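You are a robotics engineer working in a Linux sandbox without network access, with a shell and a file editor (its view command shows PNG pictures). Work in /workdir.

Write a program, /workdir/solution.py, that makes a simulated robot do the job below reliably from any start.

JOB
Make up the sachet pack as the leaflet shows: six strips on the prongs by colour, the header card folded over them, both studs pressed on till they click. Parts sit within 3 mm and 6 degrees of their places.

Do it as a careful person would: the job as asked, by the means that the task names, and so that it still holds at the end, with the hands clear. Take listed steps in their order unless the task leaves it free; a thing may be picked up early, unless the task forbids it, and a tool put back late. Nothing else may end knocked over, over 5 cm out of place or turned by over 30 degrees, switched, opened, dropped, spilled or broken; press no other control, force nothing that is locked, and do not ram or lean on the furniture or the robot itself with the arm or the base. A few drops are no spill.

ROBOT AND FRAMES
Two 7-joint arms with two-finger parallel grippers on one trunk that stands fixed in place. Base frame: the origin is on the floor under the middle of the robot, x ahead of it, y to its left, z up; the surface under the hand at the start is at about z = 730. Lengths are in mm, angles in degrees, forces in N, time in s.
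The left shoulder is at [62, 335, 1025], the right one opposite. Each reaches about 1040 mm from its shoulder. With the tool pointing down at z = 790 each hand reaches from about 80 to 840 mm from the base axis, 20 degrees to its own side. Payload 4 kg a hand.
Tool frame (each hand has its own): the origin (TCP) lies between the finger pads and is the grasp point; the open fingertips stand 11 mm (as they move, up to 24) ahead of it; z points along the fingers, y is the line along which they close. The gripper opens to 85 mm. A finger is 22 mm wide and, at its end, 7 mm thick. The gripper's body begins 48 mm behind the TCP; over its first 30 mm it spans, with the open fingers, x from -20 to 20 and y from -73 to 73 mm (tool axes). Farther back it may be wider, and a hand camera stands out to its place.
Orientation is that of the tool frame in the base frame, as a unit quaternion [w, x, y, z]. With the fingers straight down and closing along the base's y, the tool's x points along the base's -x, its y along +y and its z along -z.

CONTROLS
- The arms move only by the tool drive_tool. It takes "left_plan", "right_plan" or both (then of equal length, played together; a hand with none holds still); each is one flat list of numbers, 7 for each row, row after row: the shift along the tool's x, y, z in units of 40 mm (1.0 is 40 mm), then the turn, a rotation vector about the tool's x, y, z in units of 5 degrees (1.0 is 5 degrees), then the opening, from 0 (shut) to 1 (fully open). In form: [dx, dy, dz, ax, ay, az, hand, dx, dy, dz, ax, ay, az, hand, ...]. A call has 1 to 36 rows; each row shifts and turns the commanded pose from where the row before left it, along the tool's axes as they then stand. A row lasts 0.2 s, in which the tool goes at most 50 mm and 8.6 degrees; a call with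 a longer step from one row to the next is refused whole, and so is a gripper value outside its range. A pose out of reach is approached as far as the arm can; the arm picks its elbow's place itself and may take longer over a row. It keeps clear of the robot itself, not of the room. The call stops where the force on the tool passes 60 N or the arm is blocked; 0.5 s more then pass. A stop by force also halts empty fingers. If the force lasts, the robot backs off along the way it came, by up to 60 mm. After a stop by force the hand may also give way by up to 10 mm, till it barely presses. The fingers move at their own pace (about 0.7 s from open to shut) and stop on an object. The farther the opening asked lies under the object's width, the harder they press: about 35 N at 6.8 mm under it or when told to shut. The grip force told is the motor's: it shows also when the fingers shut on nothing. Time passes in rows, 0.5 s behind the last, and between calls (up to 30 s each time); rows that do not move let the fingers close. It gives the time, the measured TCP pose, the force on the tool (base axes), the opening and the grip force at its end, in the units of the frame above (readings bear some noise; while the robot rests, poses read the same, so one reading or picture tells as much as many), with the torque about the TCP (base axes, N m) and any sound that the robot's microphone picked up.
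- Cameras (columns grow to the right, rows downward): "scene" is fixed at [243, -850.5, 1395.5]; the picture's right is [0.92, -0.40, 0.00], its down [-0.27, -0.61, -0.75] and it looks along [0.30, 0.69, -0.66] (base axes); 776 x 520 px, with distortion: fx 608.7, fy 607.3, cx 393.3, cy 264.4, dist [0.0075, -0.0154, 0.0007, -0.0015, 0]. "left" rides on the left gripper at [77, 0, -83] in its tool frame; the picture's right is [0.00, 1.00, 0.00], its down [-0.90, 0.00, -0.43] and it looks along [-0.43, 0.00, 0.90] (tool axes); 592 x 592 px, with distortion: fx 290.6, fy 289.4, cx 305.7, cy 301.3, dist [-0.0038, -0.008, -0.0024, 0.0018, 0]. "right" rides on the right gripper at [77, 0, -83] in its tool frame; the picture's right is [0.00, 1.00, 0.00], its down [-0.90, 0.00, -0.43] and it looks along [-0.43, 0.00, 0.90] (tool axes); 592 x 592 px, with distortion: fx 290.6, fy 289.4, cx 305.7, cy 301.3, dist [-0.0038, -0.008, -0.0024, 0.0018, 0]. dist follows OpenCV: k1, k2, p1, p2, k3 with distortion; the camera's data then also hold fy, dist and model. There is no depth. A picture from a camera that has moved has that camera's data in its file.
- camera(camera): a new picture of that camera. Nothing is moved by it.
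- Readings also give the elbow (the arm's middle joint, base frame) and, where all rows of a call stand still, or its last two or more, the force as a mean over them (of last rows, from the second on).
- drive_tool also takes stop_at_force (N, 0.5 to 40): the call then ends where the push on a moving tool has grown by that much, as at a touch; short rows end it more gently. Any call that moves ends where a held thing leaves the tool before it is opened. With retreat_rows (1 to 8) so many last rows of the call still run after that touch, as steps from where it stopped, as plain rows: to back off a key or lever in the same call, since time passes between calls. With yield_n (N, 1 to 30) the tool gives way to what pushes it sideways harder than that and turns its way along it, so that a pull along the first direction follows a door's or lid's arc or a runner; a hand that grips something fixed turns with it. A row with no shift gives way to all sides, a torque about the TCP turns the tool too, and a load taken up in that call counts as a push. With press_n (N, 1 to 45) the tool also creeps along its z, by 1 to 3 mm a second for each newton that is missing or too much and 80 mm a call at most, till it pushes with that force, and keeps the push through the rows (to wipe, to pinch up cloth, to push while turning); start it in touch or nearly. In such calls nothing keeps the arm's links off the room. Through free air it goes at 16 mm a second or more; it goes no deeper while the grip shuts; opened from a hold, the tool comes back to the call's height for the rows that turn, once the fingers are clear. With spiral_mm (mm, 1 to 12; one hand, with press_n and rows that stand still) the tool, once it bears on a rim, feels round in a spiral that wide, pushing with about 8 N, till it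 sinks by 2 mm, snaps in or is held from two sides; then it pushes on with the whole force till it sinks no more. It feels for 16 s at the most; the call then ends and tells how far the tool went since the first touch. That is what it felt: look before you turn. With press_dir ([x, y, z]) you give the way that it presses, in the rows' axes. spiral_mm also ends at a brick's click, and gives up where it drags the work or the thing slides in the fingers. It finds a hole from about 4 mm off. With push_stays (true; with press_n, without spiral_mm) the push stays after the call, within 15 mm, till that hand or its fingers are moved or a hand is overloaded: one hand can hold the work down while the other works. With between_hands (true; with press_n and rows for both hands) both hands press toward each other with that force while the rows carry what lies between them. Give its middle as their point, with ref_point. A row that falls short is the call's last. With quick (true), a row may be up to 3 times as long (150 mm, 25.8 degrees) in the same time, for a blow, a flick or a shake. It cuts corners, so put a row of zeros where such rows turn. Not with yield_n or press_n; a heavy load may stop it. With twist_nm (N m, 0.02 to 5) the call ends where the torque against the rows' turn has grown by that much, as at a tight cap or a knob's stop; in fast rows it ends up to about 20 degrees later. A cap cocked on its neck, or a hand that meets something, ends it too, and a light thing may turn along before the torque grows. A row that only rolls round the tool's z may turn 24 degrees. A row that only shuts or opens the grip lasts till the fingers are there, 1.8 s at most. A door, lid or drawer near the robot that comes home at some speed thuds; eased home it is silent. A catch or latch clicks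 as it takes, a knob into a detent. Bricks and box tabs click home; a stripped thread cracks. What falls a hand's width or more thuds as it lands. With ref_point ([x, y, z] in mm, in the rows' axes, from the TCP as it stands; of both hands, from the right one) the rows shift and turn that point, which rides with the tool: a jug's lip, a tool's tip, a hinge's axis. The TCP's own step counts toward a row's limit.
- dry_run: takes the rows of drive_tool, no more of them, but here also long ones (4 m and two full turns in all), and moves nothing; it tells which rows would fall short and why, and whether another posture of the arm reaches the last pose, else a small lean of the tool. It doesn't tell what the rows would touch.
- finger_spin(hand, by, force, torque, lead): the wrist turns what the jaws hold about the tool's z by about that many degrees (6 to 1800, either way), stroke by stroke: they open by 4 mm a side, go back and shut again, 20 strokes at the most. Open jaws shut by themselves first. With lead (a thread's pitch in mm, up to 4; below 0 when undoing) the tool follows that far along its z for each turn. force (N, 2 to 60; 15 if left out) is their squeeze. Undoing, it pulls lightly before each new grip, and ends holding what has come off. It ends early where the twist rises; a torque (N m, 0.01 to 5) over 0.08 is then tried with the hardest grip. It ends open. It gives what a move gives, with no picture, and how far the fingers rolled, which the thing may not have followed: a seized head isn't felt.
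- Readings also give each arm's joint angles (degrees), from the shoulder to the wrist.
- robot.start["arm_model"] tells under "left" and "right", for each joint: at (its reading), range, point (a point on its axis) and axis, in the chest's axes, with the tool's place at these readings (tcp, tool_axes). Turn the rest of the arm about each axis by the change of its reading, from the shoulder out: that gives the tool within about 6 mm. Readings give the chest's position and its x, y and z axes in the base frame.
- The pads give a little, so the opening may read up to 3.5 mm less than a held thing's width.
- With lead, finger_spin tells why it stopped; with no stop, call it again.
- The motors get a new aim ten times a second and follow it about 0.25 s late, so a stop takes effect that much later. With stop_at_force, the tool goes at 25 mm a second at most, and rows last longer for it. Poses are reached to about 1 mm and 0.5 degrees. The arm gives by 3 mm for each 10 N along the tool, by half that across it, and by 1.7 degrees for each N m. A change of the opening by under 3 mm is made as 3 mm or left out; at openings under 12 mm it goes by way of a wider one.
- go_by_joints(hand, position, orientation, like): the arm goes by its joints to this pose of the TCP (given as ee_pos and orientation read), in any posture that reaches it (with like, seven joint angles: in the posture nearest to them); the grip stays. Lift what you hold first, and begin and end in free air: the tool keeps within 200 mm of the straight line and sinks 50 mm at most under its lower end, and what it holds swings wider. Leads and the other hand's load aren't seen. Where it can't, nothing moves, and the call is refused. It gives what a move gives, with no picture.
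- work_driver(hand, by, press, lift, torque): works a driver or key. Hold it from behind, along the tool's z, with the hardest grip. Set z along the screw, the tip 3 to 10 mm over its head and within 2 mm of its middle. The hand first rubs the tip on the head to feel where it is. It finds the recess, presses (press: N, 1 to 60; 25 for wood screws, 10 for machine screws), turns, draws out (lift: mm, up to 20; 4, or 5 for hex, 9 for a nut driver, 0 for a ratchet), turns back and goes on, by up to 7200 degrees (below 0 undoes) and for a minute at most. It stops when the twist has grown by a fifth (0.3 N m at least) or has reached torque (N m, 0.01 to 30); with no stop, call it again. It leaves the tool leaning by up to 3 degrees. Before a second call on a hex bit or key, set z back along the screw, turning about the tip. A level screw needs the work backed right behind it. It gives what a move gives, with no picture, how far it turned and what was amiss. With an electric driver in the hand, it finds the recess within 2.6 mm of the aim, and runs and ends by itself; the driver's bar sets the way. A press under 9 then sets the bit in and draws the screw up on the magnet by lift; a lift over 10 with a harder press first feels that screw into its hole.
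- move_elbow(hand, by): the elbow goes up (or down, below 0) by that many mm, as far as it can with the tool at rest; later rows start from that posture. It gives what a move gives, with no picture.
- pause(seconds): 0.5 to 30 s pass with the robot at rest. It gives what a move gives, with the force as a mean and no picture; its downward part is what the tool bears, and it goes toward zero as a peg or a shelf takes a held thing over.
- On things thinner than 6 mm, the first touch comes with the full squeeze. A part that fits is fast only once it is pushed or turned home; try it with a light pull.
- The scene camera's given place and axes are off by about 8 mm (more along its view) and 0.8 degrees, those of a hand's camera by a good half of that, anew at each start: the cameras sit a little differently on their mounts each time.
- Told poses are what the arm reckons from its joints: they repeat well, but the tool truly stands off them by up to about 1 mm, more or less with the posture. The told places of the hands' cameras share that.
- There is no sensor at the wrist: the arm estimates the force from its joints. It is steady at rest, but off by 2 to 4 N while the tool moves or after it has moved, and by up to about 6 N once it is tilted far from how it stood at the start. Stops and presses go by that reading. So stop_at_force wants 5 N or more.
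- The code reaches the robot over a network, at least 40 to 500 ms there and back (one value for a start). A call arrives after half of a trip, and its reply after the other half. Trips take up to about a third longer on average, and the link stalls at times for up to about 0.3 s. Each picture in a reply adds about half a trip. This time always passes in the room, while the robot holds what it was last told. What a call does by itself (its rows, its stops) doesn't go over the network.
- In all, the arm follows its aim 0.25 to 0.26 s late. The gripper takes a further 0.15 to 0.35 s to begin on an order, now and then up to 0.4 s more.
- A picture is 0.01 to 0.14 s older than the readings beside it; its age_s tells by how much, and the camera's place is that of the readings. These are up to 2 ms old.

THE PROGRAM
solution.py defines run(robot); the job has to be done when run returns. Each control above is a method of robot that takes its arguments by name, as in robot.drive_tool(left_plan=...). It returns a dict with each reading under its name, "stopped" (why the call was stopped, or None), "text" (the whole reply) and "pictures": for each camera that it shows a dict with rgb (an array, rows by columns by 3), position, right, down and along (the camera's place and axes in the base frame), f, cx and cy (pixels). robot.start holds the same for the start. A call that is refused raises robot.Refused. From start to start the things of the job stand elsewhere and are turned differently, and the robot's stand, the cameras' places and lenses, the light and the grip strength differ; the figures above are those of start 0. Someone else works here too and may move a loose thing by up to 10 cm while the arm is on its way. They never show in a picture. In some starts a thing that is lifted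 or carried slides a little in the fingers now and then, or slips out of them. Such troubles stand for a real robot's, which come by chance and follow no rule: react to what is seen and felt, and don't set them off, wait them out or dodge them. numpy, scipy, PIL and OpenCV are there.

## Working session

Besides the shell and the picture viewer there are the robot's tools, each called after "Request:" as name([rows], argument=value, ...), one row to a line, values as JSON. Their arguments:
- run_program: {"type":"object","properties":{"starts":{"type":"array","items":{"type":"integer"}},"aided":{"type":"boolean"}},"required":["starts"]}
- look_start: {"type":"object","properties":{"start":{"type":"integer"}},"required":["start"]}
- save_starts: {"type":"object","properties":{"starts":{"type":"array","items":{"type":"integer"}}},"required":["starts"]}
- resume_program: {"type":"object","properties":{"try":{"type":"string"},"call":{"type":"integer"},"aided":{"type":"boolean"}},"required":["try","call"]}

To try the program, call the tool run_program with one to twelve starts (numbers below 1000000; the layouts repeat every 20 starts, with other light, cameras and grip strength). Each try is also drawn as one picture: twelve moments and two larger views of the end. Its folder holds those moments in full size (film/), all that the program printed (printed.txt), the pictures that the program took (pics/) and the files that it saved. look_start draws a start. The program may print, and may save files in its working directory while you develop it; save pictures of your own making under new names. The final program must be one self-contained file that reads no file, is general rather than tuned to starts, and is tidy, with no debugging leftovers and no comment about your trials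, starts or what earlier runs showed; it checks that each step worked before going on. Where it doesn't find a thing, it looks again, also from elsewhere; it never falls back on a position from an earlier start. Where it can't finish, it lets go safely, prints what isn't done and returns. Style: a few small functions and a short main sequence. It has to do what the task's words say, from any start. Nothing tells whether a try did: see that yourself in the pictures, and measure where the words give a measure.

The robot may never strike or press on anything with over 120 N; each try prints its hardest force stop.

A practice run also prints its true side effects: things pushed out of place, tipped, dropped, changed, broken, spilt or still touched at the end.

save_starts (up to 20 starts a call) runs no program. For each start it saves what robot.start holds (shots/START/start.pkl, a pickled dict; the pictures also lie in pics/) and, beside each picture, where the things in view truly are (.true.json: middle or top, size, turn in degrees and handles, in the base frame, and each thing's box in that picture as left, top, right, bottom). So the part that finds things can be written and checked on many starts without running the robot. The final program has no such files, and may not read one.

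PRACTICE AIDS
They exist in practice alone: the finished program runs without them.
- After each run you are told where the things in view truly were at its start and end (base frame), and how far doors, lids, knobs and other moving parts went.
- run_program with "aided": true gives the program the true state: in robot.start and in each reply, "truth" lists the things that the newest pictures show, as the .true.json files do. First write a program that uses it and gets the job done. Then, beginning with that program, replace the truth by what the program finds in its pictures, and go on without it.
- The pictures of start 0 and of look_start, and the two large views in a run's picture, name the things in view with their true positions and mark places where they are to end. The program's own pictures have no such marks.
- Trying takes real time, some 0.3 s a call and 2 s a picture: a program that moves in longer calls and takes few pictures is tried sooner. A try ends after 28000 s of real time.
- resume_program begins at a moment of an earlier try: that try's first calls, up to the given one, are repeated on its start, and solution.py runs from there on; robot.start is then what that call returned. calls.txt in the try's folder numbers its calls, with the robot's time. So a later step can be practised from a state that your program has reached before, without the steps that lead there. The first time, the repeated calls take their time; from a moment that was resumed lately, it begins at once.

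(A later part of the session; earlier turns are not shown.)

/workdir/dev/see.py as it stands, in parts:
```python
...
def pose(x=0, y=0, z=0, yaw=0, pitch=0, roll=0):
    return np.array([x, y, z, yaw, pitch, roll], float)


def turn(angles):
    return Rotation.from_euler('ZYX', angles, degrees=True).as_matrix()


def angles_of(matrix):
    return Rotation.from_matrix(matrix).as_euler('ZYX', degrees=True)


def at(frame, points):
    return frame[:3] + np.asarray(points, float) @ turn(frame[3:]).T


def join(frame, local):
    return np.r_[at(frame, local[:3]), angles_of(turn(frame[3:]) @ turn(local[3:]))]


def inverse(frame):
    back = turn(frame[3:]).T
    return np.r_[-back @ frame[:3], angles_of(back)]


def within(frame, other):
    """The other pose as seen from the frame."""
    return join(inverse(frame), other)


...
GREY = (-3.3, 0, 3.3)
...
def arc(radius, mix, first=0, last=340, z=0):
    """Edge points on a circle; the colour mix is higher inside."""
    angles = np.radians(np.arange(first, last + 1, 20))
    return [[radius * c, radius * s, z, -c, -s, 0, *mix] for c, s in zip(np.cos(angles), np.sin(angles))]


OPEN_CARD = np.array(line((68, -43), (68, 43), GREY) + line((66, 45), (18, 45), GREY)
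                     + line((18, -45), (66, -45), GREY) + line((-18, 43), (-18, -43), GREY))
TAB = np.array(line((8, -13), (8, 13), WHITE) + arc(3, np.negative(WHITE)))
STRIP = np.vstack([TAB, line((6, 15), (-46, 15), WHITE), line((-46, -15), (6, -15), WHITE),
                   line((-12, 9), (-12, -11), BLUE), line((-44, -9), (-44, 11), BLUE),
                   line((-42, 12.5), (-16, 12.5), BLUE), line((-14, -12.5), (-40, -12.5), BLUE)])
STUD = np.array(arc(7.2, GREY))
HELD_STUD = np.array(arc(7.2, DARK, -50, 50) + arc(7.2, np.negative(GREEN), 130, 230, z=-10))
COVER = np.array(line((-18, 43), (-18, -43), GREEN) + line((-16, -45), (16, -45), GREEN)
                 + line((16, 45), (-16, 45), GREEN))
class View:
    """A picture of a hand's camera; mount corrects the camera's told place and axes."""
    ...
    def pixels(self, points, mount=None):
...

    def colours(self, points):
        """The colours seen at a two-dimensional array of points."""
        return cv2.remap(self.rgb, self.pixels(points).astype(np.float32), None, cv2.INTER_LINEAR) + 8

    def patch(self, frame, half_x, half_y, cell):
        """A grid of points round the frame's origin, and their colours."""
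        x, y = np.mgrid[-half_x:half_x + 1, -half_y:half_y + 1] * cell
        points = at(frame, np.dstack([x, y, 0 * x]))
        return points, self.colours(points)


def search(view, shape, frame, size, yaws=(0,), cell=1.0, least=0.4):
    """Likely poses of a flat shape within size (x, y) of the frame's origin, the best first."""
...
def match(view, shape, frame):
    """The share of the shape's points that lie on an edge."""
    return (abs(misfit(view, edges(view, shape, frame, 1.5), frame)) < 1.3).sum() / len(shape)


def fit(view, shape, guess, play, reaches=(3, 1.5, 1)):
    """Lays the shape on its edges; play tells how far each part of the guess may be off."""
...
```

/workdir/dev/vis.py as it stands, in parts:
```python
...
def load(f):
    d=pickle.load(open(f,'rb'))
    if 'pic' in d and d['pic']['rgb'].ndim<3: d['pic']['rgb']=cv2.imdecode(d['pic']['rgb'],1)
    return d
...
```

```bash
cd /workdir && cat > dev/act.py <<'E'


def dark_spot(view, frame):
    """The pixel in the middle of the dark spot near the frame's origin."""
    points, colours = view.patch(frame, 28, 28, 0.25)
    weight = np.maximum(0.8 * np.median(colours.mean(2)) - colours.mean(2), 0) + 1e-9
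    return view.pixels((points * weight[..., None]).sum((0, 1)) / weight.sum())


def colour_of(view, strip):
    red, green, blue = np.median(view.patch(join(strip, pose(-28)), 12, 9, 1)[1], axis=(0, 1))
    return 'chilli' if red > 1.7 * green else 'turmeric' if green > 1.8 * blue else 'pepper'


# ---------------------------------------------------------------- the robot

FLIP = np.diag([-1.0, 1.0, -1.0])


class Trouble(Exception):
    """A step that could not be done."""


class Hand:
    """One arm. With the fingers down and closing along y, its frame is parallel to the base's."""

    def __init__(self, job, side):
        self.job, self.side, self.aim = job, side, 85

    def read(self, name):
        return self.job.reading[f'{self.side}_{name}']

    def now(self):
        w, x, y, z = self.read('orientation')
        return np.r_[self.read('ee_pos'), angles_of(Rotation.from_quat([x, y, z, w]).as_matrix() @ FLIP)]

    def play(self, rows, **options):
        for first in range(0, len(rows), 36):
            plan = [float(value) for row in rows[first:first + 36] for value in (*row, self.aim / 85)]
            self.job.reading = self.job.robot.drive_tool(**{f'{self.side}_plan': plan}, **options)
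            if self.job.reading['stopped']:
                break

    def rows(self, way, step):
        """Rows that lead through the poses, turning the wrist the way round that it has room for."""
        way, rows = np.array([self.now(), *way]), []
        way[:, 3] = (way[:, 3] + 305) % 360 - 305
        for start, end in zip(way, way[1:]):
            count = max(np.linalg.norm((end - start)[:3]) / step, np.linalg.norm((end - start)[3:]) / 7.5)
            stops = np.linspace(start, end, int(count) + 2)
            for move in map(within, stops, stops[1:]):
                twist = Rotation.from_matrix(turn(move[3:])).as_rotvec(degrees=True)
                rows.append([*FLIP @ move[:3] / 40, *FLIP @ twist / 5])
        return rows

    def feel(self, *way, step=5, force=8):
        """Goes through the poses until it touches something; tells how far from the last it ended."""
        self.play(self.rows(way, step), stop_at_force=force)
        return np.linalg.norm((self.now() - way[-1])[:3])

    def go(self, *way, step=40, opening=None):
        self.aim = self.aim if opening is None else opening
        self.play(self.rows(way, step))
        if self.job.reading['stopped'] or np.linalg.norm((self.now() - way[-1])[:3]) > 8:
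            raise Trouble(f'the {self.side} arm did not get through')

    def travel(self, goal, height, opening=None):
        """Goes up to the height, across, and down to the goal."""
        start, height = self.now(), max(height, goal[2])
        if start[2] < height - 5:
            self.go(pose(*start[:2], height, *start[3:]), step=20)
        self.go(pose(*goal[:2], height, *goal[3:]), goal, opening=opening)

    def grip(self, opening):
        self.aim = opening
        self.play([[0] * 6])

    def press(self, force, shift=(0, 0, 0), **options):
        """Presses straight down, sliding by the shift meanwhile."""
        axes = FLIP @ turn(self.now()[3:]).T
        self.play([[*axes @ shift / 120, 0, 0, 0]] * 3, press_n=force, press_dir=list(-axes[:, 2]), **options)


class Job:
    """The robot's latest reading and what it has found out."""

    def __init__(self, robot):
        self.robot, self.reading = robot, robot.start
        self.left, self.right = Hand(self, 'left'), Hand(self, 'right')
        self.mount, self.card, self.rails = pose(), None, []

    def look(self):
        return View(self.robot.camera(camera='right')['pictures']['right'], self.mount)

    def place(self, *local, **angles):
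        """A pose given in the card's frame."""
        return join(self.card, pose(*local, **angles))

    def views(self, lookouts, opening=None):
        for lookout in lookouts:
            self.right.travel(self.place(*lookout), CARD_Z + CLEAR, opening)
            yield self.look()


# ---------------------------------------------------------------- the card

CARD_Z = 755                      # the card's face, 25 mm over the table; heights below count from it
BOARD, ON_RAIL, ON_BOARD = -15, -1, -13
CLEAR = 75                        # a hand at this height passes over everything on the board
PRONG_X, PRONG_Y = 4, 26
HOLES = pose(46.9, -26), pose(46.9, 26)
COLOURS = 'pepper', 'turmeric', 'chilli'
LEFT_REST, RIGHT_REST = pose(400, 330, 1050), pose(430, -250, 1050)
RIGHT_POSTURE = [-30, 25, -65, 90, 22, 82, 143]
OVER_CARD = 20, 0, 85


def get_ready(job):
    job.left.go(LEFT_REST)
    job.right.go(RIGHT_REST)
    job.reading = job.robot.go_by_joints(hand='right', position=list(RIGHT_REST[:3]), orientation=[0, 0, 1, 0],
                                         like=RIGHT_POSTURE)


def card_holes(view, near, size, yaws=(0,)):
    """The open card's pose and the pixels of its two holes, or None."""
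    for guess in search(view, OPEN_CARD, near, size, yaws, cell=2)[:3]:
        card = fit(view, OPEN_CARD, guess, pose(5, 5, 8, 3))
        if match(view, OPEN_CARD, card) > 0.7:
            return card, np.array([dark_spot(view, join(card, hole)) for hole in HOLES])
    return None


def find_card(job):
    for shift in pose(), pose(-60, 130), pose(-60, -200), pose(60, 0, 40):
        job.right.go(RIGHT_REST + shift)
        found = card_holes(job.look(), pose(480, -250, CARD_Z) + shift * [0, 1, 0, 0, 0, 0], (220, 350),
                           range(-32, 33, 4))
        if found:
            job.card = pose(*found[0][:2], CARD_Z, found[0][3])
            return
    raise Trouble('the card was not found')


def solve_card(job, sightings, mount_play):
    """Sets the card's pose and the camera's mount from sightings of the holes; gives the worst miss in pixels."""
    def unpack(change):
        return job.card + pose(*change[:2], 0, change[2]), job.mount * (mount_play == 0) + change[3:] * mount_play

    def misses(change):
        card, mount = unpack(change)
        holes = at(card, np.array(HOLES)[:, :3])
        return np.r_[np.ravel([view.pixels(holes, mount) - pixels for view, pixels in sightings]), 0.3 * change[3:]]

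    answer = least_squares(misses, np.zeros(9))
    job.card, job.mount = unpack(answer.x)
    return abs(answer.fun[:-6]).max()


def calibrate(job):
    """Looks at the card from several sides to learn where it is and how the camera sits on the hand."""
    lookouts = [(20, 0, 165), (20, 0, 75, 40), (20, 0, 75, -40), (20, 0, 75, -110), (70, 50, 75), (70, -50, 75),
                (0, 0, 55)]
    for _ in range(2):
        sightings = []
        for view in job.views(lookouts):
            found = card_holes(view, job.card, (30, 30))
            if found:
                sightings.append((view, found[1]))
                miss = solve_card(job, sightings, pose(5, 5, 8, 0.6, 0.6, 0.6))
        LOG('calibrate', len(sightings), miss, job.mount, job.card)
        if len(sightings) >= 6 and miss < 1.5:
            return
        find_card(job)
    raise Trouble('the card could not be measured')


def follow_card(job, view):
    """Measures the open card again, as it has some play in its cradle."""
    before = job.card
    miss = solve_card(job, [(view, np.array([dark_spot(view, join(job.card, hole)) for hole in HOLES]))], pose())
    if miss > 1.5 or match(view, OPEN_CARD, job.card) < 0.4:
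        job.card = before
    LOG('follow', miss, match(view, OPEN_CARD, job.card), job.card)


# ---------------------------------------------------------------- the strips

STRIP_PLAY = pose(5, 5, 8, 4, 6, 4)
STRIP_GRIP = pose(-34, 0, 20)
STRIP_LOOKOUTS = (-60, 0, 290), (-60, 170, 190), (-60, -170, 190), (-60, 0, 170), (-160, 0, 230)


def strips_in(view, near, size, yaws, colour):
    """The poses of the strips of that colour, each with its origin in its hole."""
    guesses = [guess for guess in search(view, STRIP_SIGNS, near, size, yaws) if colour_of(view, guess) == colour]
    strips = [fit(view, STRIP, guess, STRIP_PLAY) for guess in guesses[:12]]
    return [strip for strip in strips if match(view, STRIP, strip) > 0.7 and match(view, TAB, strip) > 0.6]


def settled(view, strip):
    """The strip's pose refined with its height known, if it lies flat on a rail or the board."""
    for height in CARD_Z + ON_RAIL, CARD_Z + ON_BOARD:
        if abs(strip[2] - height - 1) < 3.5 and max(abs(strip[4:])) < 3:
            return fit(view, STRIP, pose(*strip[:2], height, strip[3]), pose(3, 3, 0, 3))
    return strip


def find_strip(job, colour, side, taken):
    """The loose strip of that colour that lies best for the prong on that side."""
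    for view in job.views(STRIP_LOOKOUTS):
        for yaws in range(-10, 11, 5), range(0, 360, 5):
            strips = [strip for strip in strips_in(view, job.place(-70, 0, -4), (190, 430), yaws, colour)
                      if all(np.linalg.norm((strip - prong)[:2]) > 8 for prong in taken)]
            if len(strips) + len(taken) >= 2:
                break
        if strips:
            return min(strips, key=lambda strip: abs(within(job.card, strip)[1] - 130 * side))
    raise Trouble(f'a {colour} strip was not found')


def pick_strip(job, strip, colour):
    """Takes the strip by the edges of its first sachet. Gives its pose in the hand and the camera's bias, or None."""
    hand = job.right
    hand.travel(join(pose(*strip[:4]), pose(-10, 0, 86)), CARD_Z + CLEAR, opening=42)
    for lift, size in (16, 25), (0, 8):
        view = job.look()
        found = strips_in(view, strip, (size, size), (-5, 0, 5), colour)
        if not found:
            return None
        strip = settled(view, found[0])
        LOG('strip', within(job.card, strip))
        goal = join(strip, STRIP_GRIP)
        goal[2] = max(goal[2], CARD_Z + BOARD + 24.5) + lift
        if hand.feel(goal, step=8) > 2.5:
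            return None
    hand.grip(32)
    hand.grip(27)
    view = job.look()
    seen = fit(view, STRIP, strip, STRIP_PLAY)
    if not holds_strip(hand) or match(view, STRIP, seen) < 0.7:
        return None
    strip = settled(view, seen)
    LOG('held', within(hand.now(), strip), within(seen, strip))
    return within(hand.now(), strip), within(seen, strip)


def holds_strip(hand):
    return 28.6 < hand.read('opening') < 34


def held_strip(job, held, bias):
    """The strip's pose in the hand as it is seen now, or None."""
    view, hand = job.look(), job.right.now()
    for guess in [join(hand, held)] + search(view, STRIP, join(hand, held), (15, 5), (-5, 0, 5))[:2]:
        seen = fit(view, STRIP, guess, pose(4, 1, 4, 3, 8, 3))
        LOG('  in hand', within(hand, join(seen, bias)), match(view, STRIP, seen))
        if match(view, STRIP, seen) > 0.62:
            return within(hand, join(seen, bias))
    return None


def carry_strip(job, held, spot):
    """Lifts the strip clear and lays its tail down toward the spot. Tells whether it is still held."""
    hand, goal = job.right, join(spot, inverse(held))
    lifted = hand.now()
    lifted[2] = CARD_Z + 160
    ways = ([lifted], [np.r_[at(goal, (-72, 0, 0))[:2], lifted[2], goal[3:]]],
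            [join(goal, pose(x, 0, z)) for x, z in ((-72, 113), (-33, 82), (-12, 50), (0, 28))])
    for way, step in zip(ways, (25, 25, 15)):
        hand.go(*way, step=step)
        if not holds_strip(hand):
            return False
    return True


def thread_strip(job, held, bias, spot):
    """Lowers the strip's hole over the prong and lets go."""
    hand = job.right
    held = held_strip(job, held, bias)
    if held is None:
        raise Trouble('strip not seen in hand')
    for _ in range(3):
        above = join(spot + pose(z=26), inverse(held))
        if np.linalg.norm((hand.now() - above)[:2]) < 0.7:
            break
        hand.go(above, step=10)
    short = hand.feel(join(spot + pose(z=1.5), inverse(held)), step=4, force=6)
    LOG('thread', short)
    hand.grip(38)


def on_prong(job, view, spot, colour):
    strip = fit(view, STRIP, spot, pose(3, 3, 0, 3))
    off = within(spot, strip)
    LOG('on prong', off, match(view, STRIP, strip), colour_of(view, strip))
    return (match(view, STRIP, strip) > 0.6 and colour_of(view, strip) == colour
            and np.linalg.norm(off[:2]) < 2.4 and abs(off[3]) < 4)


def hang_strip(job, layer, side):
    colour, prong = COLOURS[layer], pose(PRONG_X, side * PRONG_Y, 2.3 + 4 * layer)
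    taken = [job.place(PRONG_X, PRONG_Y)] if side < 0 else []
    for _ in range(6):
        grasp = pick_strip(job, find_strip(job, colour, side, taken), colour)
        if grasp and carry_strip(job, grasp[0], job.place(*prong)):
            thread_strip(job, *grasp, job.place(*prong))
            view = next(job.views([OVER_CARD], opening=85))
            follow_card(job, view)
            if on_prong(job, view, job.place(*prong), colour):
                return
        LOG('RETRY', grasp)
        job.right.grip(42)
    raise Trouble(f'a {colour} strip could not be put on its prong')


# ---------------------------------------------------------------- the fold

COVER_Z = 14.5


def by_point(job, point, roll, *places):
    """Poses of a rolled hand that bring one point of its fingers to these places on the card."""
    return [join(job.place(*place, roll=roll), pose(*np.negative(point))) for place in places]


def swing(radius, y, z, angles):
    """Places on an arc round the card's first crease."""
    return [(18 + radius * np.cos(angle), y, z + radius * np.sin(angle)) for angle in np.radians(angles)]


def raise_flap(job):
    """The open left hand's lower finger goes under the flap from the side and stands it up."""
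    hand, finger = job.left, ((-11, 42.5, -11), -50)
    hand.go(*by_point(job, *finger, (20, 250, 195), (52, 90, 45)), opening=85)
    hand.go(*by_point(job, *finger, (52, 60, 12)), step=15)
    if hand.feel(*by_point(job, *finger, (52, 38, -7)), step=6) > 3:
        raise Trouble('the finger did not get under the flap')
    hand.go(*by_point(job, *finger, *swing(34, 38, -6.5, range(10, 101, 10))), step=7)
    hand.go(*by_point(job, *finger, (60, 38, 29), (70, 60, 35)), step=7)
    hand.go(*by_point(job, *finger, (70, 80, 75)), opening=0)


def lay_flap(job):
    """The shut left hand sweeps the flap over the prongs and keeps it down."""
    hand, finger = job.left, ((-11, 7, -24), -50)
    hand.go(*by_point(job, *finger, (58, 50, 31)))
    hand.go(*by_point(job, *finger, (56, 39, 29)), step=10)
    hand.go(*by_point(job, *finger, *swing(50, 39, -10, range(50, 91, 10)),
                      *swing(26, 39, COVER_Z, range(100, 181, 10))), step=4)
    hand.press(7, push_stays=True)


def cover_offset(job):
    """How far the folded flap lies from its place over the card's back, or None if it isn't down."""
    view = next(job.views([(10, -PRONG_Y, CLEAR)], opening=42))
    home = job.place(0, 0, COVER_Z)
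    cover = fit(view, COVER, home, pose(3, 3, 0, 2))
    LOG('cover', within(home, cover), match(view, COVER, cover))
    return within(home, cover) if match(view, COVER, cover) > 0.6 else None


def fold(job):
    """Folds the card while the right hand holds it down; the left hand stays on the flap."""
    above, touch = by_point(job, (11, -7, -24), 30, (-23, PRONG_Y, 45), (-23, PRONG_Y, 16))
    job.right.go(above, opening=0)
    job.right.go(touch, step=10)
    job.right.press(12, push_stays=True)
    raise_flap(job)
    lay_flap(job)
    job.right.go(job.right.now() + pose(-5, -5, 25), step=8)
    for _ in range(6):
        off = cover_offset(job)
        if off is None:
            raise Trouble('the flap is not down')
        if abs(off[0]) < 0.7:
            break
        job.left.press(8, turn(job.card[3:]) @ [-off[0], 0, 0], push_stays=True)
    job.card = job.place(0, off[1], 0, off[3])


def leave_flap(job):
    start = job.left.now()
    job.left.go(start + pose(0, 5, 10), step=4)
    job.left.go(start + pose(-20, 85, 90), LEFT_REST)


# ---------------------------------------------------------------- the studs

STUD_FACE = 10.5                  # the height of a stud's shoulder, which is what the camera sees as its rim
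STUD_GRIP = pose(0, 0, 17)
STUD_SEAT = 25.5


def studs_in(job, view, near, size):
    """The loose studs in view."""
    studs = []
    for guess in search(view, STUD, near, size, least=0.3):
        x, y = within(job.card, guess)[:2]
        if abs(y) > 50 or x > 22:
            stud = fit(view, STUD, guess, pose(3, 3))
            LOG('  stud?', within(job.card, stud)[:2], match(view, STUD, stud))
            if match(view, STUD, stud) > 0.6:
                studs.append(stud)
    return studs


def find_stud(job, lookouts, wanted):
    for view in job.views(lookouts, opening=85):
        for stud in studs_in(job, view, job.place(-70, 0, BOARD + STUD_FACE), (180, 430)):
            if wanted(*within(job.card, stud)[:2]):
                return stud
    return None


def pick_stud(job, stud):
    """Takes the stud by its sides. Gives its pose in the hand, or None."""
    hand = job.right
    hand.travel(join(stud, pose(z=80)), CARD_Z + CLEAR, opening=28)
    for lift, size in (18, 20), (0, 6):
        found = studs_in(job, job.look(), stud, (size, size))
        if not found:
            return None
        stud = found[0]
        if hand.feel(join(stud, STUD_GRIP + pose(z=lift))) > 2.5:
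            return None
    hand.grip(0)
    if not holds_stud(hand):
        return None
    return within(hand.now(), stud) * [1, 0, 1, 0, 0, 0]


def holds_stud(hand):
    return 12.5 < hand.read('opening') < 16.5


def press_stud(job, held, side):
    """Presses the held stud on the prong. Tells whether it clicked."""
    hand, seat = job.right, job.place(PRONG_X, side * PRONG_Y, STUD_SEAT)
    hand.travel(join(seat + pose(z=24), inverse(held)), CARD_Z + 67)
    if not holds_stud(hand):
        return False
    view = job.look()
    seen = fit(view, HELD_STUD, join(hand.now(), held), pose(3))
    LOG('held stud', held, within(hand.now(), seen), match(view, HELD_STUD, seen))
    for _ in range(3):
        above = join(seat + pose(z=10), inverse(held))
        hand.go(above, step=5)
        if np.linalg.norm((hand.now() - above)[:2]) < 0.7:
            break
    hand.feel(join(seat + pose(z=2), inverse(held)), step=2)
    clicked = 'snap' in job.reading['text']
    hand.press(20)
    clicked |= 'snap' in job.reading['text']
    LOG('pressed', clicked, within(seat, join(hand.now(), held)))
    return clicked


def fasten(job, side, lookouts, wanted):
    for _ in range(5):
        stud = find_stud(job, lookouts, wanted)
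        if stud is None:
            raise Trouble('a stud was not found')
        held = pick_stud(job, stud)
        clicked = held is not None and press_stud(job, held, side)
        job.right.grip(26)
        if clicked:
            return
        LOG('RETRY', held)
    raise Trouble('a stud could not be pressed on')


def run(robot):
    job = Job(robot)
    try:
        get_ready(job)
        find_card(job)
        calibrate(job)
        for layer in range(3):
            for side in 1, -1:
                hang_strip(job, layer, side)
        fold(job)
        fasten(job, -1, [(20, -110, 145), (-80, -150, 220), (50, -200, 120)], lambda x, y: y < -10)
        job.right.travel(job.place(10, -60, CLEAR), CARD_Z + CLEAR)
        leave_flap(job)
        fasten(job, 1, [(20, 110, 145), (20, -110, 145), (-80, 150, 220), (-80, -150, 220)], lambda x, y: True)
        next(job.views([OVER_CARD], opening=85))
    except (Trouble, robot.Refused) as trouble:
        print('Not done:', trouble)
E
python - <<'E'
s=open('/workdir/dev/see.py').read()
s=s.replace("STUD = np.array(arc(7.2, GREY))","STRIP_SIGNS = np.vstack([TAB, TAB, STRIP])\nSTUD = np.array(arc(7.2, GREY))")
open('/workdir/dev/see.py','w').write(s)
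E
cat > dev/tail.py <<'E'


# ---- dev only
import pickle, traceback
np.set_printoptions(precision=2, suppress=True, linewidth=200)
_log = []
class _Proxy:
    def __init__(s, robot):
        s.r, s.start, s.Refused, s.calls = robot, robot.start, robot.Refused, []
    def __getattr__(s, name):
        def call(**kw):
            try:
                out = getattr(s.r, name)(**kw)
            except Exception as e:
                s.calls.append(dict(name=name, kw=kw, text='EXC %r' % e)); LOG('EXC', name, e); raise
            s.calls.append(dict({k: v for k, v in out.items() if k != 'pictures'}, name=name, kw=kw))
            extra = [x for x in out['text'].split('\n') if x.startswith('heard')]
            if extra or out['stopped']: LOG('   *', extra, out['stopped'])
            return out
        return call
def LOG(*a):
    _log.append('%d ' % (len(_P.calls) if _P else 0) + ' '.join(('%.2f' % x) if isinstance(x, float) else str(x) for x in a))
_P = None
_run = run
def run(robot):
    global _P
    _P = _Proxy(robot); _log.clear()
    try:
        _run(_P)
    except Exception:
        LOG(traceback.format_exc()); print(traceback.format_exc()[-600:])
    open('log.txt', 'w').write('\n'.join(_log) + '\n')
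    pickle.dump(_P.calls, open('calls.pkl', 'wb'))
    print('retries', sum('RETRY' in l for l in _log))
E
cat > dev/mk.sh <<'E'
cd /workdir; cat dev/see.py dev/act.py dev/tail.py > solution.py; cp solution.py dev/sol.py; python -c "import solution"
E
sh dev/mk.sh
cat > dev/t9.py <<'E'
from sol import *
import sol
from vis import load
sol.LOG=lambda *a: print('  ',*a)
class J(Job):
    def __init__(s): pass
for s in (3,9,12,4):
    j=J(); j.mount=np.load(f'v/mount{s}.npy'); j.card=np.load(f'v/card{s}.npy')
    for n in ('done5','studs','studs1','sover0','snear0'):
        d=load(f'runs/012_start{s}/{n}.pkl'); v=View(d['pic'],j.mount)
        print(s,n,[(np.array(t['centre'])-j.card[:3])[:2].round() for t in d['truth'] if 'stud' in t['name']])
        studs_in(j,v,j.place(-70,0,BOARD+STUD_FACE),(180,430))
E
python dev/t9.py | awk '!/stud\?/ || $NF>0.45' | cut -c1-90
```

```text
3 done5 [array([ 81., 164.]), array([ 90., -73.])]
     stud? [ 80.63 166.29] 0.8888888888888888
     stud? [ 89.08 -70.38] 0.5555555555555556
     stud? [ 72.86 156.29] 0.6666666666666666
3 studs [array([ 81., 164.]), array([ 90., -73.])]
     stud? [ 89.84 -71.21] 0.8333333333333334
     stud? [ 107.05 -184.08] 0.5
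     stud? [ 13.82 117.6 ] 0.5555555555555556
3 studs1 [array([ 81., 164.]), array([  4., -28.])]
     stud? [ 80.81 166.63] 0.7222222222222222
3 sover0 [array([ 81., 164.]), array([ 90., -73.])]
     stud? [ 90.29 -71.16] 0.6666666666666666
3 snear0 [array([ 81., 164.]), array([ 90., -73.])]
9 done5 [array([ 51., 151.]), array([  79., -133.])]
     stud? [ 51.53 150.29] 0.6666666666666666
     stud? [  78.91 -133.68] 0.6666666666666666
9 studs [array([ 51., 151.]), array([  79., -133.])]
     stud? [ 107.17 -182.07] 0.5555555555555556
     stud? [106.94 -20.26] 0.6111111111111112
     stud? [ 22.14 153.43] 0.5
     stud? [30.43 97.28] 0.6666666666666666
9 studs1 [array([ 51., 151.]), array([  4., -25.])]
     stud? [ 51.44 150.52] 0.6666666666666666
9 sover0 [array([ 51., 151.]), array([  79., -133.])]
     stud? [  78.89 -134.12] 0.7777777777777778
9 snear0 [array([ 51., 151.]), array([  79., -133.])]
     stud? [  78.36 -134.61] 0.5
12 done5 [array([ 72., 131.]), array([  75., -117.])]
     stud? [ 71.87 133.13] 0.6666666666666666
     stud? [  74.42 -116.74] 0.5555555555555556
12 studs [array([ 72., 131.]), array([  75., -117.])]
     stud? [  75.5  -116.02] 0.6111111111111112
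     stud? [ 73.07 132.93] 0.6111111111111112
     stud? [107.2  -14.78] 0.5
     stud? [-8.62 50.  ] 0.5
     stud? [107.71 -71.9 ] 0.5555555555555556
12 studs1 [array([ 72., 131.]), array([  4., -27.])]
     stud? [ 71.66 132.69] 0.6666666666666666
12 sover0 [array([ 72., 131.]), array([  75., -117.])]
     stud? [  75.73 -115.91] 0.5555555555555556
12 snear0 [array([ 72., 131.]), array([  75., -117.])]
     stud? [  74.95 -116.02] 0.5555555555555556
4 done5 [array([ 55., 118.]), array([  88., -115.])]
     stud? [ 53.91 119.14] 1.0
4 studs [array([ 55., 118.]), array([  88., -115.])]
     stud? [  87.23 -113.67] 0.7777777777777778
     stud? [ 54.71 119.56] 0.5555555555555556
     stud? [ 10.62 113.84] 0.6666666666666666
     stud? [107.27 -73.22] 0.5
4 studs1 [array([ 55., 118.]), array([  5., -27.])]
     stud? [ 54.12 119.08] 1.0
4 sover0 [array([ 55., 118.]), array([  88., -115.])]
     stud? [  86.94 -113.79] 0.7222222222222222
4 snear0 [array([ 55., 118.]), array([  88., -115.])]
     stud? [  86.85 -113.99] 0.6666666666666666
```

```bash
cd /workdir && cat > dev/t9.py <<'E'
from sol import *
from dbg import sheet
from vis import load
class J(Job):
    def __init__(s): pass
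def tint(c): return np.log(c[...,[2,1]]/c[...,:1])
ims=[]
for s in (3,9,12,4):
    j=J(); j.mount=np.load(f'v/mount{s}.npy'); j.card=np.load(f'v/card{s}.npy')
    W=[]
    for n in ('survey','cal0','cal4','done5','studs','studs1','sover0','snear0','sover1','snear1'):
        d=load(f'runs/012_start{s}/{n}.pkl'); v=View(d['pic'],j.mount)
        c=v.patch(j.place(-40,0,BOARD),25,40,3)[1].reshape(-1,3); c=c[c.sum(1)>60]; W.append(np.median(tint(c),0))
        wood=W[0]
        P,c=v.patch(j.place(-70,0,BOARD+STUD_FACE),190,430,1)
        t=cv2.GaussianBlur(tint(c)-wood,(0,0),1).astype(np.float32)
        mask=((t[...,0]>0.15)&(t[...,1]<0.27)).astype(np.uint8)
        k,lab,st,cen=cv2.connectedComponentsWithStats(mask); depth=cv2.distanceTransform(mask,cv2.DIST_L2,5)
        T=[(np.array(t['centre'])-j.card[:3])[:2].round() for t in d['truth'] if 'stud' in t['name'] and t['centre'][2]<760]
        o=[]
        for i in range(1,k):
            if 60<st[i,4]<600:
                dd=depth*(lab==i); pk=np.unravel_index(dd.argmax(),dd.shape)
                if dd.max()>4: 
                    p=fit(v,STUD,pose(*P[pk]),pose(3,3)); o.append((within(j.card,p)[:2].round(1).tolist(),int(st[i,4]),round(float(dd.max()),1),t[pk].round(2).tolist()))
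        if n not in('cal0','cal4'): print(s,n,[x.tolist() for x in T],*[(a,b,c,'%.2f %.2f'%tuple(d)) for a,b,c,d in o])
    print(np.array(W).T)
E
python dev/t9.py | cut -c1-250
```

```text
3 survey [[81.0, 164.0], [90.0, -73.0]] ([-132.9, 249.9], 468, 4.2, '0.34 0.13') ([81.2, 166.8], 250, 8.0, '0.33 0.13') ([89.8, -70.4], 237, 8.0, '0.33 0.12')
3 done5 [[81.0, 164.0], [90.0, -73.0]] ([80.7, 166.2], 301, 7.8, '0.35 0.13')
3 studs [[81.0, 164.0], [90.0, -73.0]] ([16.3, 120.8], 113, 4.4, '0.28 0.09') ([89.8, -71.2], 233, 7.8, '0.32 0.12') ([119.0, -139.0], 499, 6.0, '0.20 0.09')
3 studs1 [[81.0, 164.0]] ([-68.5, 27.2], 144, 5.8, '0.35 0.12') ([80.8, 166.6], 228, 7.8, '0.33 0.13')
3 sover0 [[81.0, 164.0], [90.0, -73.0]] ([90.3, -71.2], 170, 7.0, '0.29 0.11')
3 snear0 [[81.0, 164.0], [90.0, -73.0]] ([92.4, -71.2], 77, 4.4, '0.18 0.08')
3 sover1 [[81.0, 164.0]] ([80.8, 165.9], 205, 7.6, '0.31 0.12')
3 snear1 [[81.0, 164.0]] ([80.6, 165.7], 148, 6.4, '0.27 0.10') ([121.5, 189.6], 332, 4.4, '0.24 0.15')
[[-0.34 -0.33 -0.34 -0.34 -0.32 -0.33 -0.29 -0.29 -0.35 -0.35]
 [-0.11 -0.1  -0.1  -0.11 -0.1  -0.1  -0.09 -0.09 -0.11 -0.11]]
9 survey [[51.0, 151.0], [79.0, -133.0]] ([-136.4, 252.4], 514, 4.2, '0.34 0.12') ([-151.4, 263.9], 94, 5.0, '0.36 0.11') ([51.2, 150.8], 249, 7.8, '0.34 0.13') ([79.5, -133.1], 242, 8.0, '0.34 0.12')
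9 done5 [[51.0, 151.0], [79.0, -133.0]] ([51.5, 150.3], 264, 7.8, '0.36 0.13') ([78.9, -133.7], 241, 7.6, '0.33 0.12') ([104.0, 109.0], 497, 5.6, '0.20 0.04')
9 studs [[51.0, 151.0], [79.0, -133.0]] ([79.1, -132.9], 170, 6.0, '0.30 0.11') ([117.2, -141.0], 537, 6.4, '0.20 0.11')
9 studs1 [[51.0, 151.0]] ([51.4, 150.5], 224, 8.0, '0.33 0.12')
9 sover0 [[51.0, 151.0], [79.0, -133.0]] ([78.9, -134.1], 183, 7.2, '0.30 0.11')
9 snear0 [[51.0, 151.0], [79.0, -133.0]] ([78.3, -134.5], 126, 5.6, '0.21 0.08') ([116.6, -156.1], 367, 5.2, '0.25 0.15')
9 sover1 [[51.0, 151.0]] ([51.9, 149.3], 203, 7.6, '0.31 0.12') ([87.8, 123.0], 123, 5.0, '0.23 0.07')
9 snear1 [[64.0, 86.0]] ([64.4, 84.4], 218, 7.2, '0.31 0.12') ([117.1, 72.5], 186, 5.0, '0.29 0.12')
[[-0.4  -0.39 -0.4  -0.4  -0.39 -0.4  -0.36 -0.38 -0.4  -0.41]
 [-0.15 -0.14 -0.14 -0.14 -0.14 -0.14 -0.13 -0.13 -0.14 -0.14]]
12 survey [[72.0, 131.0], [75.0, -117.0]] ([-51.4, 183.3], 261, 4.2, '0.32 0.12') ([-51.7, -116.8], 258, 5.0, '0.32 0.11') ([72.8, 132.3], 237, 8.0, '0.33 0.12') ([75.3, -116.8], 274, 8.4, '0.38 0.15')
12 done5 [[72.0, 131.0], [75.0, -117.0]] ([71.9, 133.1], 268, 7.8, '0.38 0.15') ([74.4, -116.7], 277, 8.0, '0.33 0.12') ([93.6, 112.9], 508, 6.0, '0.21 0.05')
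12 studs [[72.0, 131.0], [75.0, -117.0]] ([75.5, -116.0], 215, 7.8, '0.31 0.12') ([107.0, -43.0], 462, 7.0, '0.19 0.04') ([111.6, -141.7], 506, 6.6, '0.18 0.10')
12 studs1 [[72.0, 131.0]] ([71.8, 132.6], 212, 7.6, '0.32 0.12')
12 sover0 [[72.0, 131.0], [75.0, -117.0]] ([75.7, -115.9], 176, 7.0, '0.28 0.11')
12 snear0 [[72.0, 131.0], [75.0, -117.0]] ([77.4, -116.7], 121, 5.6, '0.22 0.10') ([111.2, -137.7], 398, 5.4, '0.22 0.08')
12 sover1 [[72.0, 131.0]] ([71.8, 132.0], 203, 7.6, '0.32 0.12')
12 snear1 [[72.0, 131.0]] ([71.7, 132.2], 162, 6.4, '0.27 0.10') ([107.8, 109.5], 482, 6.0, '0.19 0.09')
[[-0.4  -0.39 -0.4  -0.4  -0.39 -0.39 -0.36 -0.37 -0.39 -0.39]
 [-0.14 -0.13 -0.13 -0.13 -0.13 -0.13 -0.12 -0.12 -0.13 -0.13]]
4 survey [[55.0, 118.0], [88.0, -115.0]] ([-154.2, -122.6], 114, 5.0, '0.35 0.11') ([54.5, 119.4], 238, 7.8, '0.35 0.11') ([87.4, -113.6], 215, 7.6, '0.32 0.11')
4 done5 [[55.0, 118.0], [88.0, -115.0]] ([53.8, 119.1], 215, 7.8, '0.36 0.12') ([120.0, 103.0], 127, 4.4, '0.16 0.05')
4 studs [[55.0, 118.0], [88.0, -115.0]] ([87.3, -113.6], 192, 7.0, '0.30 0.11') ([120.0, -146.0], 535, 7.6, '0.19 0.09')
4 studs1 [[55.0, 118.0]] ([-68.1, 23.8], 144, 6.0, '0.36 0.11') ([54.1, 119.0], 195, 7.6, '0.33 0.11')
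4 sover0 [[55.0, 118.0], [88.0, -115.0]] ([87.0, -113.8], 169, 6.6, '0.27 0.10')
4 snear0 [[55.0, 118.0], [88.0, -115.0]] ([86.8, -114.0], 137, 5.8, '0.21 0.09')
4 sover1 [[55.0, 118.0]] ([54.1, 118.9], 189, 7.4, '0.29 0.11') ([115.7, 144.8], 287, 4.2, '0.16 0.09')
4 snear1 [[55.0, 118.0]] ([53.7, 118.7], 149, 6.2, '0.25 0.10') ([117.3, 90.8], 551, 6.0, '0.18 0.08')
[[-0.3  -0.29 -0.3  -0.3  -0.28 -0.3  -0.26 -0.26 -0.29 -0.3 ]
 [-0.09 -0.09 -0.09 -0.09 -0.09 -0.09 -0.08 -0.08 -0.09 -0.09]]
```

```bash
cd /workdir && python - <<'E'
s=open('dev/act.py').read()
a=s.index('def studs_in('); b=s.index('def find_stud(')
s=s[:a]+'''def studs_in(job, view, near, size):
    """The loose studs in view: round spots of a stud's size that are greyer than the board and not green."""
    points, colours = view.patch(near, *size, 1)
    green, blue = cv2.split(cv2.GaussianBlur(tint(colours), (0, 0), 1) - job.wood)
    grey = cv2.morphologyEx(np.uint8((blue > 0.14) & (green < 0.27)), cv2.MORPH_OPEN,
                            cv2.getStructuringElement(cv2.MORPH_ELLIPSE, (7, 7)))
    _, labels, stats, _ = cv2.connectedComponentsWithStats(grey)
    depth, studs = cv2.distanceTransform(grey, cv2.DIST_L2, 5), []
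    for label in np.flatnonzero((110 < stats[:, 4]) & (stats[:, 4] < 380)):
        middle = np.unravel_index((depth * (labels == label)).argmax(), depth.shape)
        stud = pose(*points[middle], job.card[3])
        x, y = within(job.card, stud)[:2]
        if stats[label, 4] < 6 * depth[middle] ** 2 and (abs(y) > 50 or x > 22):
            studs.append(fit(view, STUD, stud, pose(3, 3)))
            LOG('  stud', within(job.card, studs[-1])[:2], stats[label, 4], float(depth[middle]))
    return studs


def stud_at(job, view, stud):
    green, blue = np.quantile(tint(view.patch(stud, 4, 4, 1)[1]), 0.25, axis=(0, 1)) - job.wood
    LOG('  stud at', green, blue)
    return blue > 0.08 and green < 0.27


'''+s[b:]
a=s.index("    for lift, size in (18, 20), (0, 6):"); b=s.index("    hand.grip(0)\n")
s=s[:a]+'''    found = studs_in(job, job.look(), stud, (35, 35))
    if not found:
        return None
    stud = min(found, key=lambda other: np.linalg.norm((other - stud)[:2]))
    hand.go(join(stud, STUD_GRIP + pose(z=18)), step=15)
    if not stud_at(job, job.look(), stud) or hand.feel(join(stud, STUD_GRIP)) > 2.5:
        return None
'''+s[b:]
s=s.replace('''def colour_of(''','''def tint(colours):
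    """Green and blue against red, which shadows hardly change."""
    return np.log(colours[..., 1:] / colours[..., :1])


def colour_of(''')
s=s.replace('''        found = card_holes(job.look(), pose(480, -250, CARD_Z) + shift * [0, 1, 0, 0, 0, 0], (220, 350),
                           range(-32, 33, 4))
''','''        view = job.look()
        found = card_holes(view, pose(480, RIGHT_REST[1] + shift[1], CARD_Z), (220, 350), range(-32, 33, 4))
''')
s=s.replace('''found[0][3])
            return
''','''found[0][3])
            job.wood = np.median(tint(view.patch(job.place(-60, 0, BOARD), 30, 30, 3)[1]), axis=(0, 1))
            return
''')
s=s.replace("self.mount, self.card, self.rails = pose(), None, []","self.mount, self.card, self.wood = pose(), None, None")
open('dev/act.py','w').write(s)
E
sh dev/mk.sh
cat > dev/t9.py <<'E'
from sol import *
import sol
from vis import load
sol.LOG=lambda *a: None
class J(Job):
    def __init__(s): pass
for s in (3,9,12,4):
    j=J(); j.mount=np.load(f'v/mount{s}.npy'); j.card=np.load(f'v/card{s}.npy')
    v=View(load(f'runs/012_start{s}/survey.pkl')['pic'],j.mount); j.wood=np.median(tint(v.patch(j.place(-60, 0, BOARD), 30, 30, 3)[1]), axis=(0, 1))
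    print(s,[[within(j.card,p)[:2].round().tolist() for p in studs_in(j,View(load(f'runs/012_start{s}/{n}.pkl')['pic'],j.mount),j.place(-70,0,BOARD+STUD_FACE),(180,430))] for n in ('survey','done5','studs','studs1','sover0','snear0')])
    for c in COLOURS: print('   ',c,[within(j.card,p)[:3].round().tolist() for p in strips_in(v,j.place(-70,0,-4),(190,430),range(-10,11,5),c)])
E
python dev/t9.py
```

```text
3 [[[81.0, 167.0], [90.0, -71.0]], [[81.0, 166.0]], [[90.0, -71.0]], [[81.0, 167.0]], [[90.0, -71.0]], []]
    pepper [[-5.0, -192.0, -1.0], [-7.0, 124.0, 3.0]]
    turmeric [[-6.0, -258.0, 2.0], [-7.0, 192.0, 2.0]]
    chilli [[-7.0, -123.0, 3.0], [-7.0, 261.0, -0.0]]
9 [[[51.0, 151.0], [80.0, -133.0]], [[52.0, 150.0], [79.0, -134.0]], [[79.0, -133.0], [110.0, -47.0], [103.0, -141.0]], [[51.0, 151.0]], [[79.0, -134.0]], [[78.0, -135.0]]]
    pepper [[-7.0, 124.0, 4.0], [-5.0, -192.0, -1.0]]
    turmeric [[-6.0, 194.0, -1.0], [-6.0, -259.0, -0.0]]
    chilli [[-7.0, -123.0, 3.0], [-6.0, 259.0, 3.0]]
12 [[[73.0, 132.0], [75.0, -117.0]], [[72.0, 133.0], [74.0, -117.0]], [[76.0, -116.0], [106.0, -141.0]], [[72.0, 133.0]], [[76.0, -116.0]], [[75.0, -116.0]]]
    pepper [[-9.0, 124.0, 10.0], [-6.0, -194.0, -2.0]]
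    turmeric [[-6.0, 193.0, 0.0], [-6.0, -264.0, -4.0]]
    chilli [[-8.0, 259.0, 4.0], [-6.0, -125.0, -2.0]]
4 [[[54.0, 119.0], [87.0, -114.0]], [[54.0, 119.0]], [[87.0, -114.0], [105.0, -142.0]], [[54.0, 119.0]], [[87.0, -114.0]], [[87.0, -114.0]]]
    pepper [[-6.0, 125.0, -0.0], [-6.0, -193.0, -1.0]]
    turmeric [[-6.0, -260.0, -2.0], [-5.0, 193.0, -1.0]]
    chilli [[-6.0, -124.0, 1.0], [-5.0, 263.0, -2.0]]
```

```bash
cd /workdir && python - <<'E'
s=open('dev/act.py').read()
s=s.replace("(abs(y) > 50 or x > 22):","(abs(y) > 50 or x > 22) and view.clear_of_fingers(stud):")
s=s.replace("[(20, -110, 145), (-80, -150, 220), (50, -200, 120)]","[(55, -110, 145), (-80, -150, 220), (55, -220, 145)]").replace("[(20, 110, 145), (20, -110, 145),","[(55, 110, 145), (55, -110, 145),")
open('dev/act.py','w').write(s)
s=open('dev/see.py').read()
s=s.replace('''    def colours(self''','''    def clear_of_fingers(self, frame):
        return self.pixels(frame[:3])[1] < self.picture['cy'] + 0.1 * self.picture['fy']

    def colours(self''')
open('dev/see.py','w').write(s)
E
sh dev/mk.sh; python dev/t9.py | grep -v '^ '
```

```text
3 [[[81.0, 167.0], [90.0, -71.0]], [], [], [[81.0, 167.0]], [[90.0, -71.0]], []]
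9 [[[51.0, 151.0], [80.0, -133.0]], [], [], [[51.0, 151.0]], [[79.0, -134.0]], []]
12 [[[73.0, 132.0], [75.0, -117.0]], [], [], [[72.0, 133.0]], [[76.0, -116.0]], []]
4 [[[54.0, 119.0], [87.0, -114.0]], [], [], [[54.0, 119.0]], [[87.0, -114.0]], []]
```

Request:
run_program(starts=[21], aided=true)

```text
start 21: the program ran to its end; ended at 92 s after 52 calls; force stops 0; side effects: none; picture: runs/013_start21/film.png
truly, at the start (base frame, mm): pepper strip middle [450.0, -105.0, 754.0], turned -90.0 degrees; pepper strip middle [450.0, -423.0, 754.0], turned -90.0 degrees; turmeric strip middle [450.0, -37.0, 754.0], turned -90.0 degrees; turmeric strip middle [450.0, -491.0, 754.0], turned -90.0 degrees; chilli strip middle [450.0, 31.0, 754.0], turned -90.0 degrees; chilli strip middle [450.0, -355.0, 754.0], turned -90.0 degrees; fastener stud middle [545.0, -147.0, 746.0], turned 171.0 degrees; fastener stud middle [542.0, -300.0, 746.0], turned -173.0 degrees; header card middle [476.0, -230.0, 764.0], turned -90.0 degrees; header card front middle [526.0, -230.0, 755.0], turned to -0.0 degrees (shut 90.0, open 0.0); header card spine middle [501.0, -230.0, 755.0], turned to -0.0 degrees (shut 90.0, open 0.0); second sachet of the other chilli strip middle [402.0, -355.0, 754.0], turned to 0.0 degrees (shut -60.0, open 60.0); sachet pack leaflet middle [734.0, -289.0, 863.0], turned -96.0 degrees; second sachet of the other pepper strip middle [402.0, -423.0, 754.0], turned to 0.0 degrees (shut -60.0, open 60.0); third sachet of the other chilli strip middle [362.0, -355.0, 754.0], turned to -0.0 degrees (shut -60.0, open 60.0); third sachet of the other pepper strip middle [362.0, -423.0, 754.0], turned to -0.0 degrees (shut -60.0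, open 60.0)
truly, at the end (base frame, mm): pepper strip middle [460.0, -204.0, 757.0], turned -90.0 degrees; pepper strip middle [461.0, -424.0, 754.0], turned -91.0 degrees; turmeric strip middle [450.0, -37.0, 754.0], turned -90.0 degrees; turmeric strip middle [450.0, -491.0, 754.0], turned -90.0 degrees; chilli strip middle [450.0, 31.0, 754.0], turned -90.0 degrees; chilli strip middle [450.0, -355.0, 754.0], turned -90.0 degrees; fastener stud middle [545.0, -147.0, 746.0], turned 171.0 degrees; fastener stud middle [542.0, -300.0, 746.0], turned -173.0 degrees; second sachet of the other pepper strip middle [413.0, -423.0, 754.0], turned to 0.0 degrees (shut -60.0, open 60.0); third sachet of the other pepper strip middle [373.0, -422.0, 754.0], turned to -0.0 degrees (shut -60.0, open 60.0); second sachet of the other chilli strip middle [402.0, -355.0, 754.0], turned to 0.0 degrees (shut -60.0, open 60.0); second sachet of the other turmeric strip middle [402.0, -491.0, 754.0], turned to 0.0 degrees (shut -60.0, open 60.0); third sachet of the other chilli strip middle [362.0, -355.0, 754.0], turned to -0.0 degrees (shut -60.0, open 60.0); third sachet of the other turmeric strip middle [362.0, -491.0, 754.0], turned to -0.0 degrees (shut -60.0, open 60.0); last sachet of the other pepper strip middle [333.0, -421.0, 754.0], turned to 0.0 degrees (shut -60.0, open 60.0); last sachet of the other chilli strip middle [322.0, -355.0, 754.0], turned to 0.0 degrees (shut -60.0, open 60.0)
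truly, parts that move: header card front turns from 90 (shut) to 0 (open) degrees: -0 at the start, -0 to -0 on the way, -0 at the end; header card spine turns from 90 (shut) to 0 (open) degrees: -0 at the start, -0 to -0 on the way, -0 at the end; second sachet of the other chilli strip turns from -60 (shut) to 60 (open) degrees: 0 at the start, 0 to 0 on the way, 0 at the end; second sachet of the other pepper strip turns from -60 (shut) to 60 (open) degrees: 0 at the start, -0.1 to 0 on the way, 0 at the end; third sachet of the other chilli strip turns from -60 (shut) to 60 (open) degrees: -0 at the start, -0 to -0 on the way, -0 at the end; third sachet of the other pepper strip turns from -60 (shut) to 60 (open) degrees: -0 at the start, -0 to -0 on the way, -0 at the end; kitchen scale tare button slides from 0 (shut) to 2 (open) mm: -0 at the start, -0 to -0 on the way, -0 at the end; second sachet of the first pepper strip turns from -60 (shut) to 60 (open) degrees: 0 at the start, 0 to 57.9 on the way, 0 at the end
Not done: the right arm did not get through
retries 0
```

```bash
cd /workdir && cat runs/013_start21/log.txt; cat > dev/calls.py <<'E'
import pickle,sys,numpy as np
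C=pickle.load(open(sys.argv[1]+'/calls.pkl','rb'))
a,b=int(sys.argv[2]),int(sys.argv[3]); pat=sys.argv[4] if len(sys.argv)>4 else None
for i in range(a,min(b,len(C))+1):
    c=C[i-1]; kw=c['kw']
    side='left' if 'left_plan' in kw else 'right'
    o=[i,c['name'],{k:(len(v)//7 if k.endswith('plan') else v) for k,v in kw.items() if k!='press_dir'}]
    if side+'_ee_pos' in c: o+=[c['time'],c[side+'_ee_pos'],'f',c[side+'_force'],'op',c[side+'_opening'],c['stopped'],[x for x in c['text'].split('\n') if not x.startswith(('left_','right_','time','chest','left joints','right joints'))]]
    print(*o)
    if pat and c['name']=='camera':
        for t in c.get('truth',[]):
            if pat in t['name'] and 'sachet of' not in t['name']: print('        ',t['name'],t['centre'],t.get('yaw'),t.get('tilt'),t.get('now'))
E
python dev/calls.py runs/013_start21 42 52 pepper | cut -c1-330
```

```text
19 calibrate 7 0.32 [1.5  1.48 5.76 0.19 0.25 0.06] [ 475.4  -229.9   755.     -0.05    0.      0.  ]
24 strip [ -6.12 124.92  -1.     0.05   0.     0.  ]
26 strip [ -5.94 125.    -1.     0.08   0.     0.  ]
30 held [ 33.95   0.83 -19.56   0.44  -0.23   0.23] [ 0.58  0.   -0.6   0.01  0.23 -0.27]
34   in hand [ 34.21   0.99 -19.7    0.43  -0.43  -0.14] 0.82
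36 thread 0.56
40 follow 0.07 0.88 [ 475.53 -229.78  755.     -0.17    0.      0.  ]
40 on prong [-0.35 -0.34  0.   -0.1   0.    0.  ] 0.94 pepper
45 strip [  -5.88 -193.07   -1.      0.12    0.      0.  ]
47 strip [  -5.68 -192.98   -1.      0.14    0.      0.  ]
51 held [ 33.69   0.63 -20.57   0.11   0.11   0.11] [ 0.72 -0.01 -0.76 -0.    0.44 -0.06]
52    * [] stopped in row 4 (right hand): the held thing left the tool; the commanded pose is now the measured one
42 drive_tool {'right_plan': 3} 78.5 [416.3, -229.4, 1043.9] f [0.9, 0.6, 0.1] op 85.1 None []
43 camera {'camera': 'right'}
         pepper strip [460.0, -204.0, 757.0] -90.0 0 None
         pepper strip [450.0, -423.0, 754.0] -90.0 0 None
44 drive_tool {'right_plan': 9} 82.0 [457.7, -422.7, 841.3] f [-0.2, 1.4, 0.8] op 42.5 None []
45 camera {'camera': 'right'}
         pepper strip [460.0, -204.0, 757.0] -90.0 0 None
         pepper strip [450.0, -423.0, 754.0] -90.0 0 None
46 drive_tool {'right_plan': 8, 'stop_at_force': 8} 85.5 [435.2, -422.7, 790.2] f [0.3, 0.6, 0.6] op 42.5 None []
47 camera {'camera': 'right'}
         pepper strip [460.0, -204.0, 757.0] -90.0 0 None
         pepper strip [450.0, -423.0, 754.0] -90.0 0 None
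48 drive_tool {'right_plan': 3, 'stop_at_force': 8} 87.3 [435.6, -422.6, 774.4] f [-0.3, 1.8, 0.8] op 42.5 None []
49 drive_tool {'right_plan': 1} 88.7 [435.4, -422.6, 774.4] f [-0.4, 1.7, 0.8] op 31.4 None []
50 drive_tool {'right_plan': 1} 90.2 [435.5, -422.6, 774.5] f [-0.3, 1.7, 0.9] op 30.0 None []
51 camera {'camera': 'right'}
         pepper strip [460.0, -204.0, 757.0] -90.0 0 None
         pepper strip [450.0, -422.0, 754.0] -90.0 0 None
52 drive_tool {'right_plan': 6} 92.1 [435.4, -421.9, 862.4] f [0.6, 0.2, -0.1] op 26.6 stopped in row 4 (right hand): the held thing left the tool; the commanded pose is now the measured one ['stopped in row 4 (right hand): the held thing left the tool; the commanded pose is now the measured one']
```

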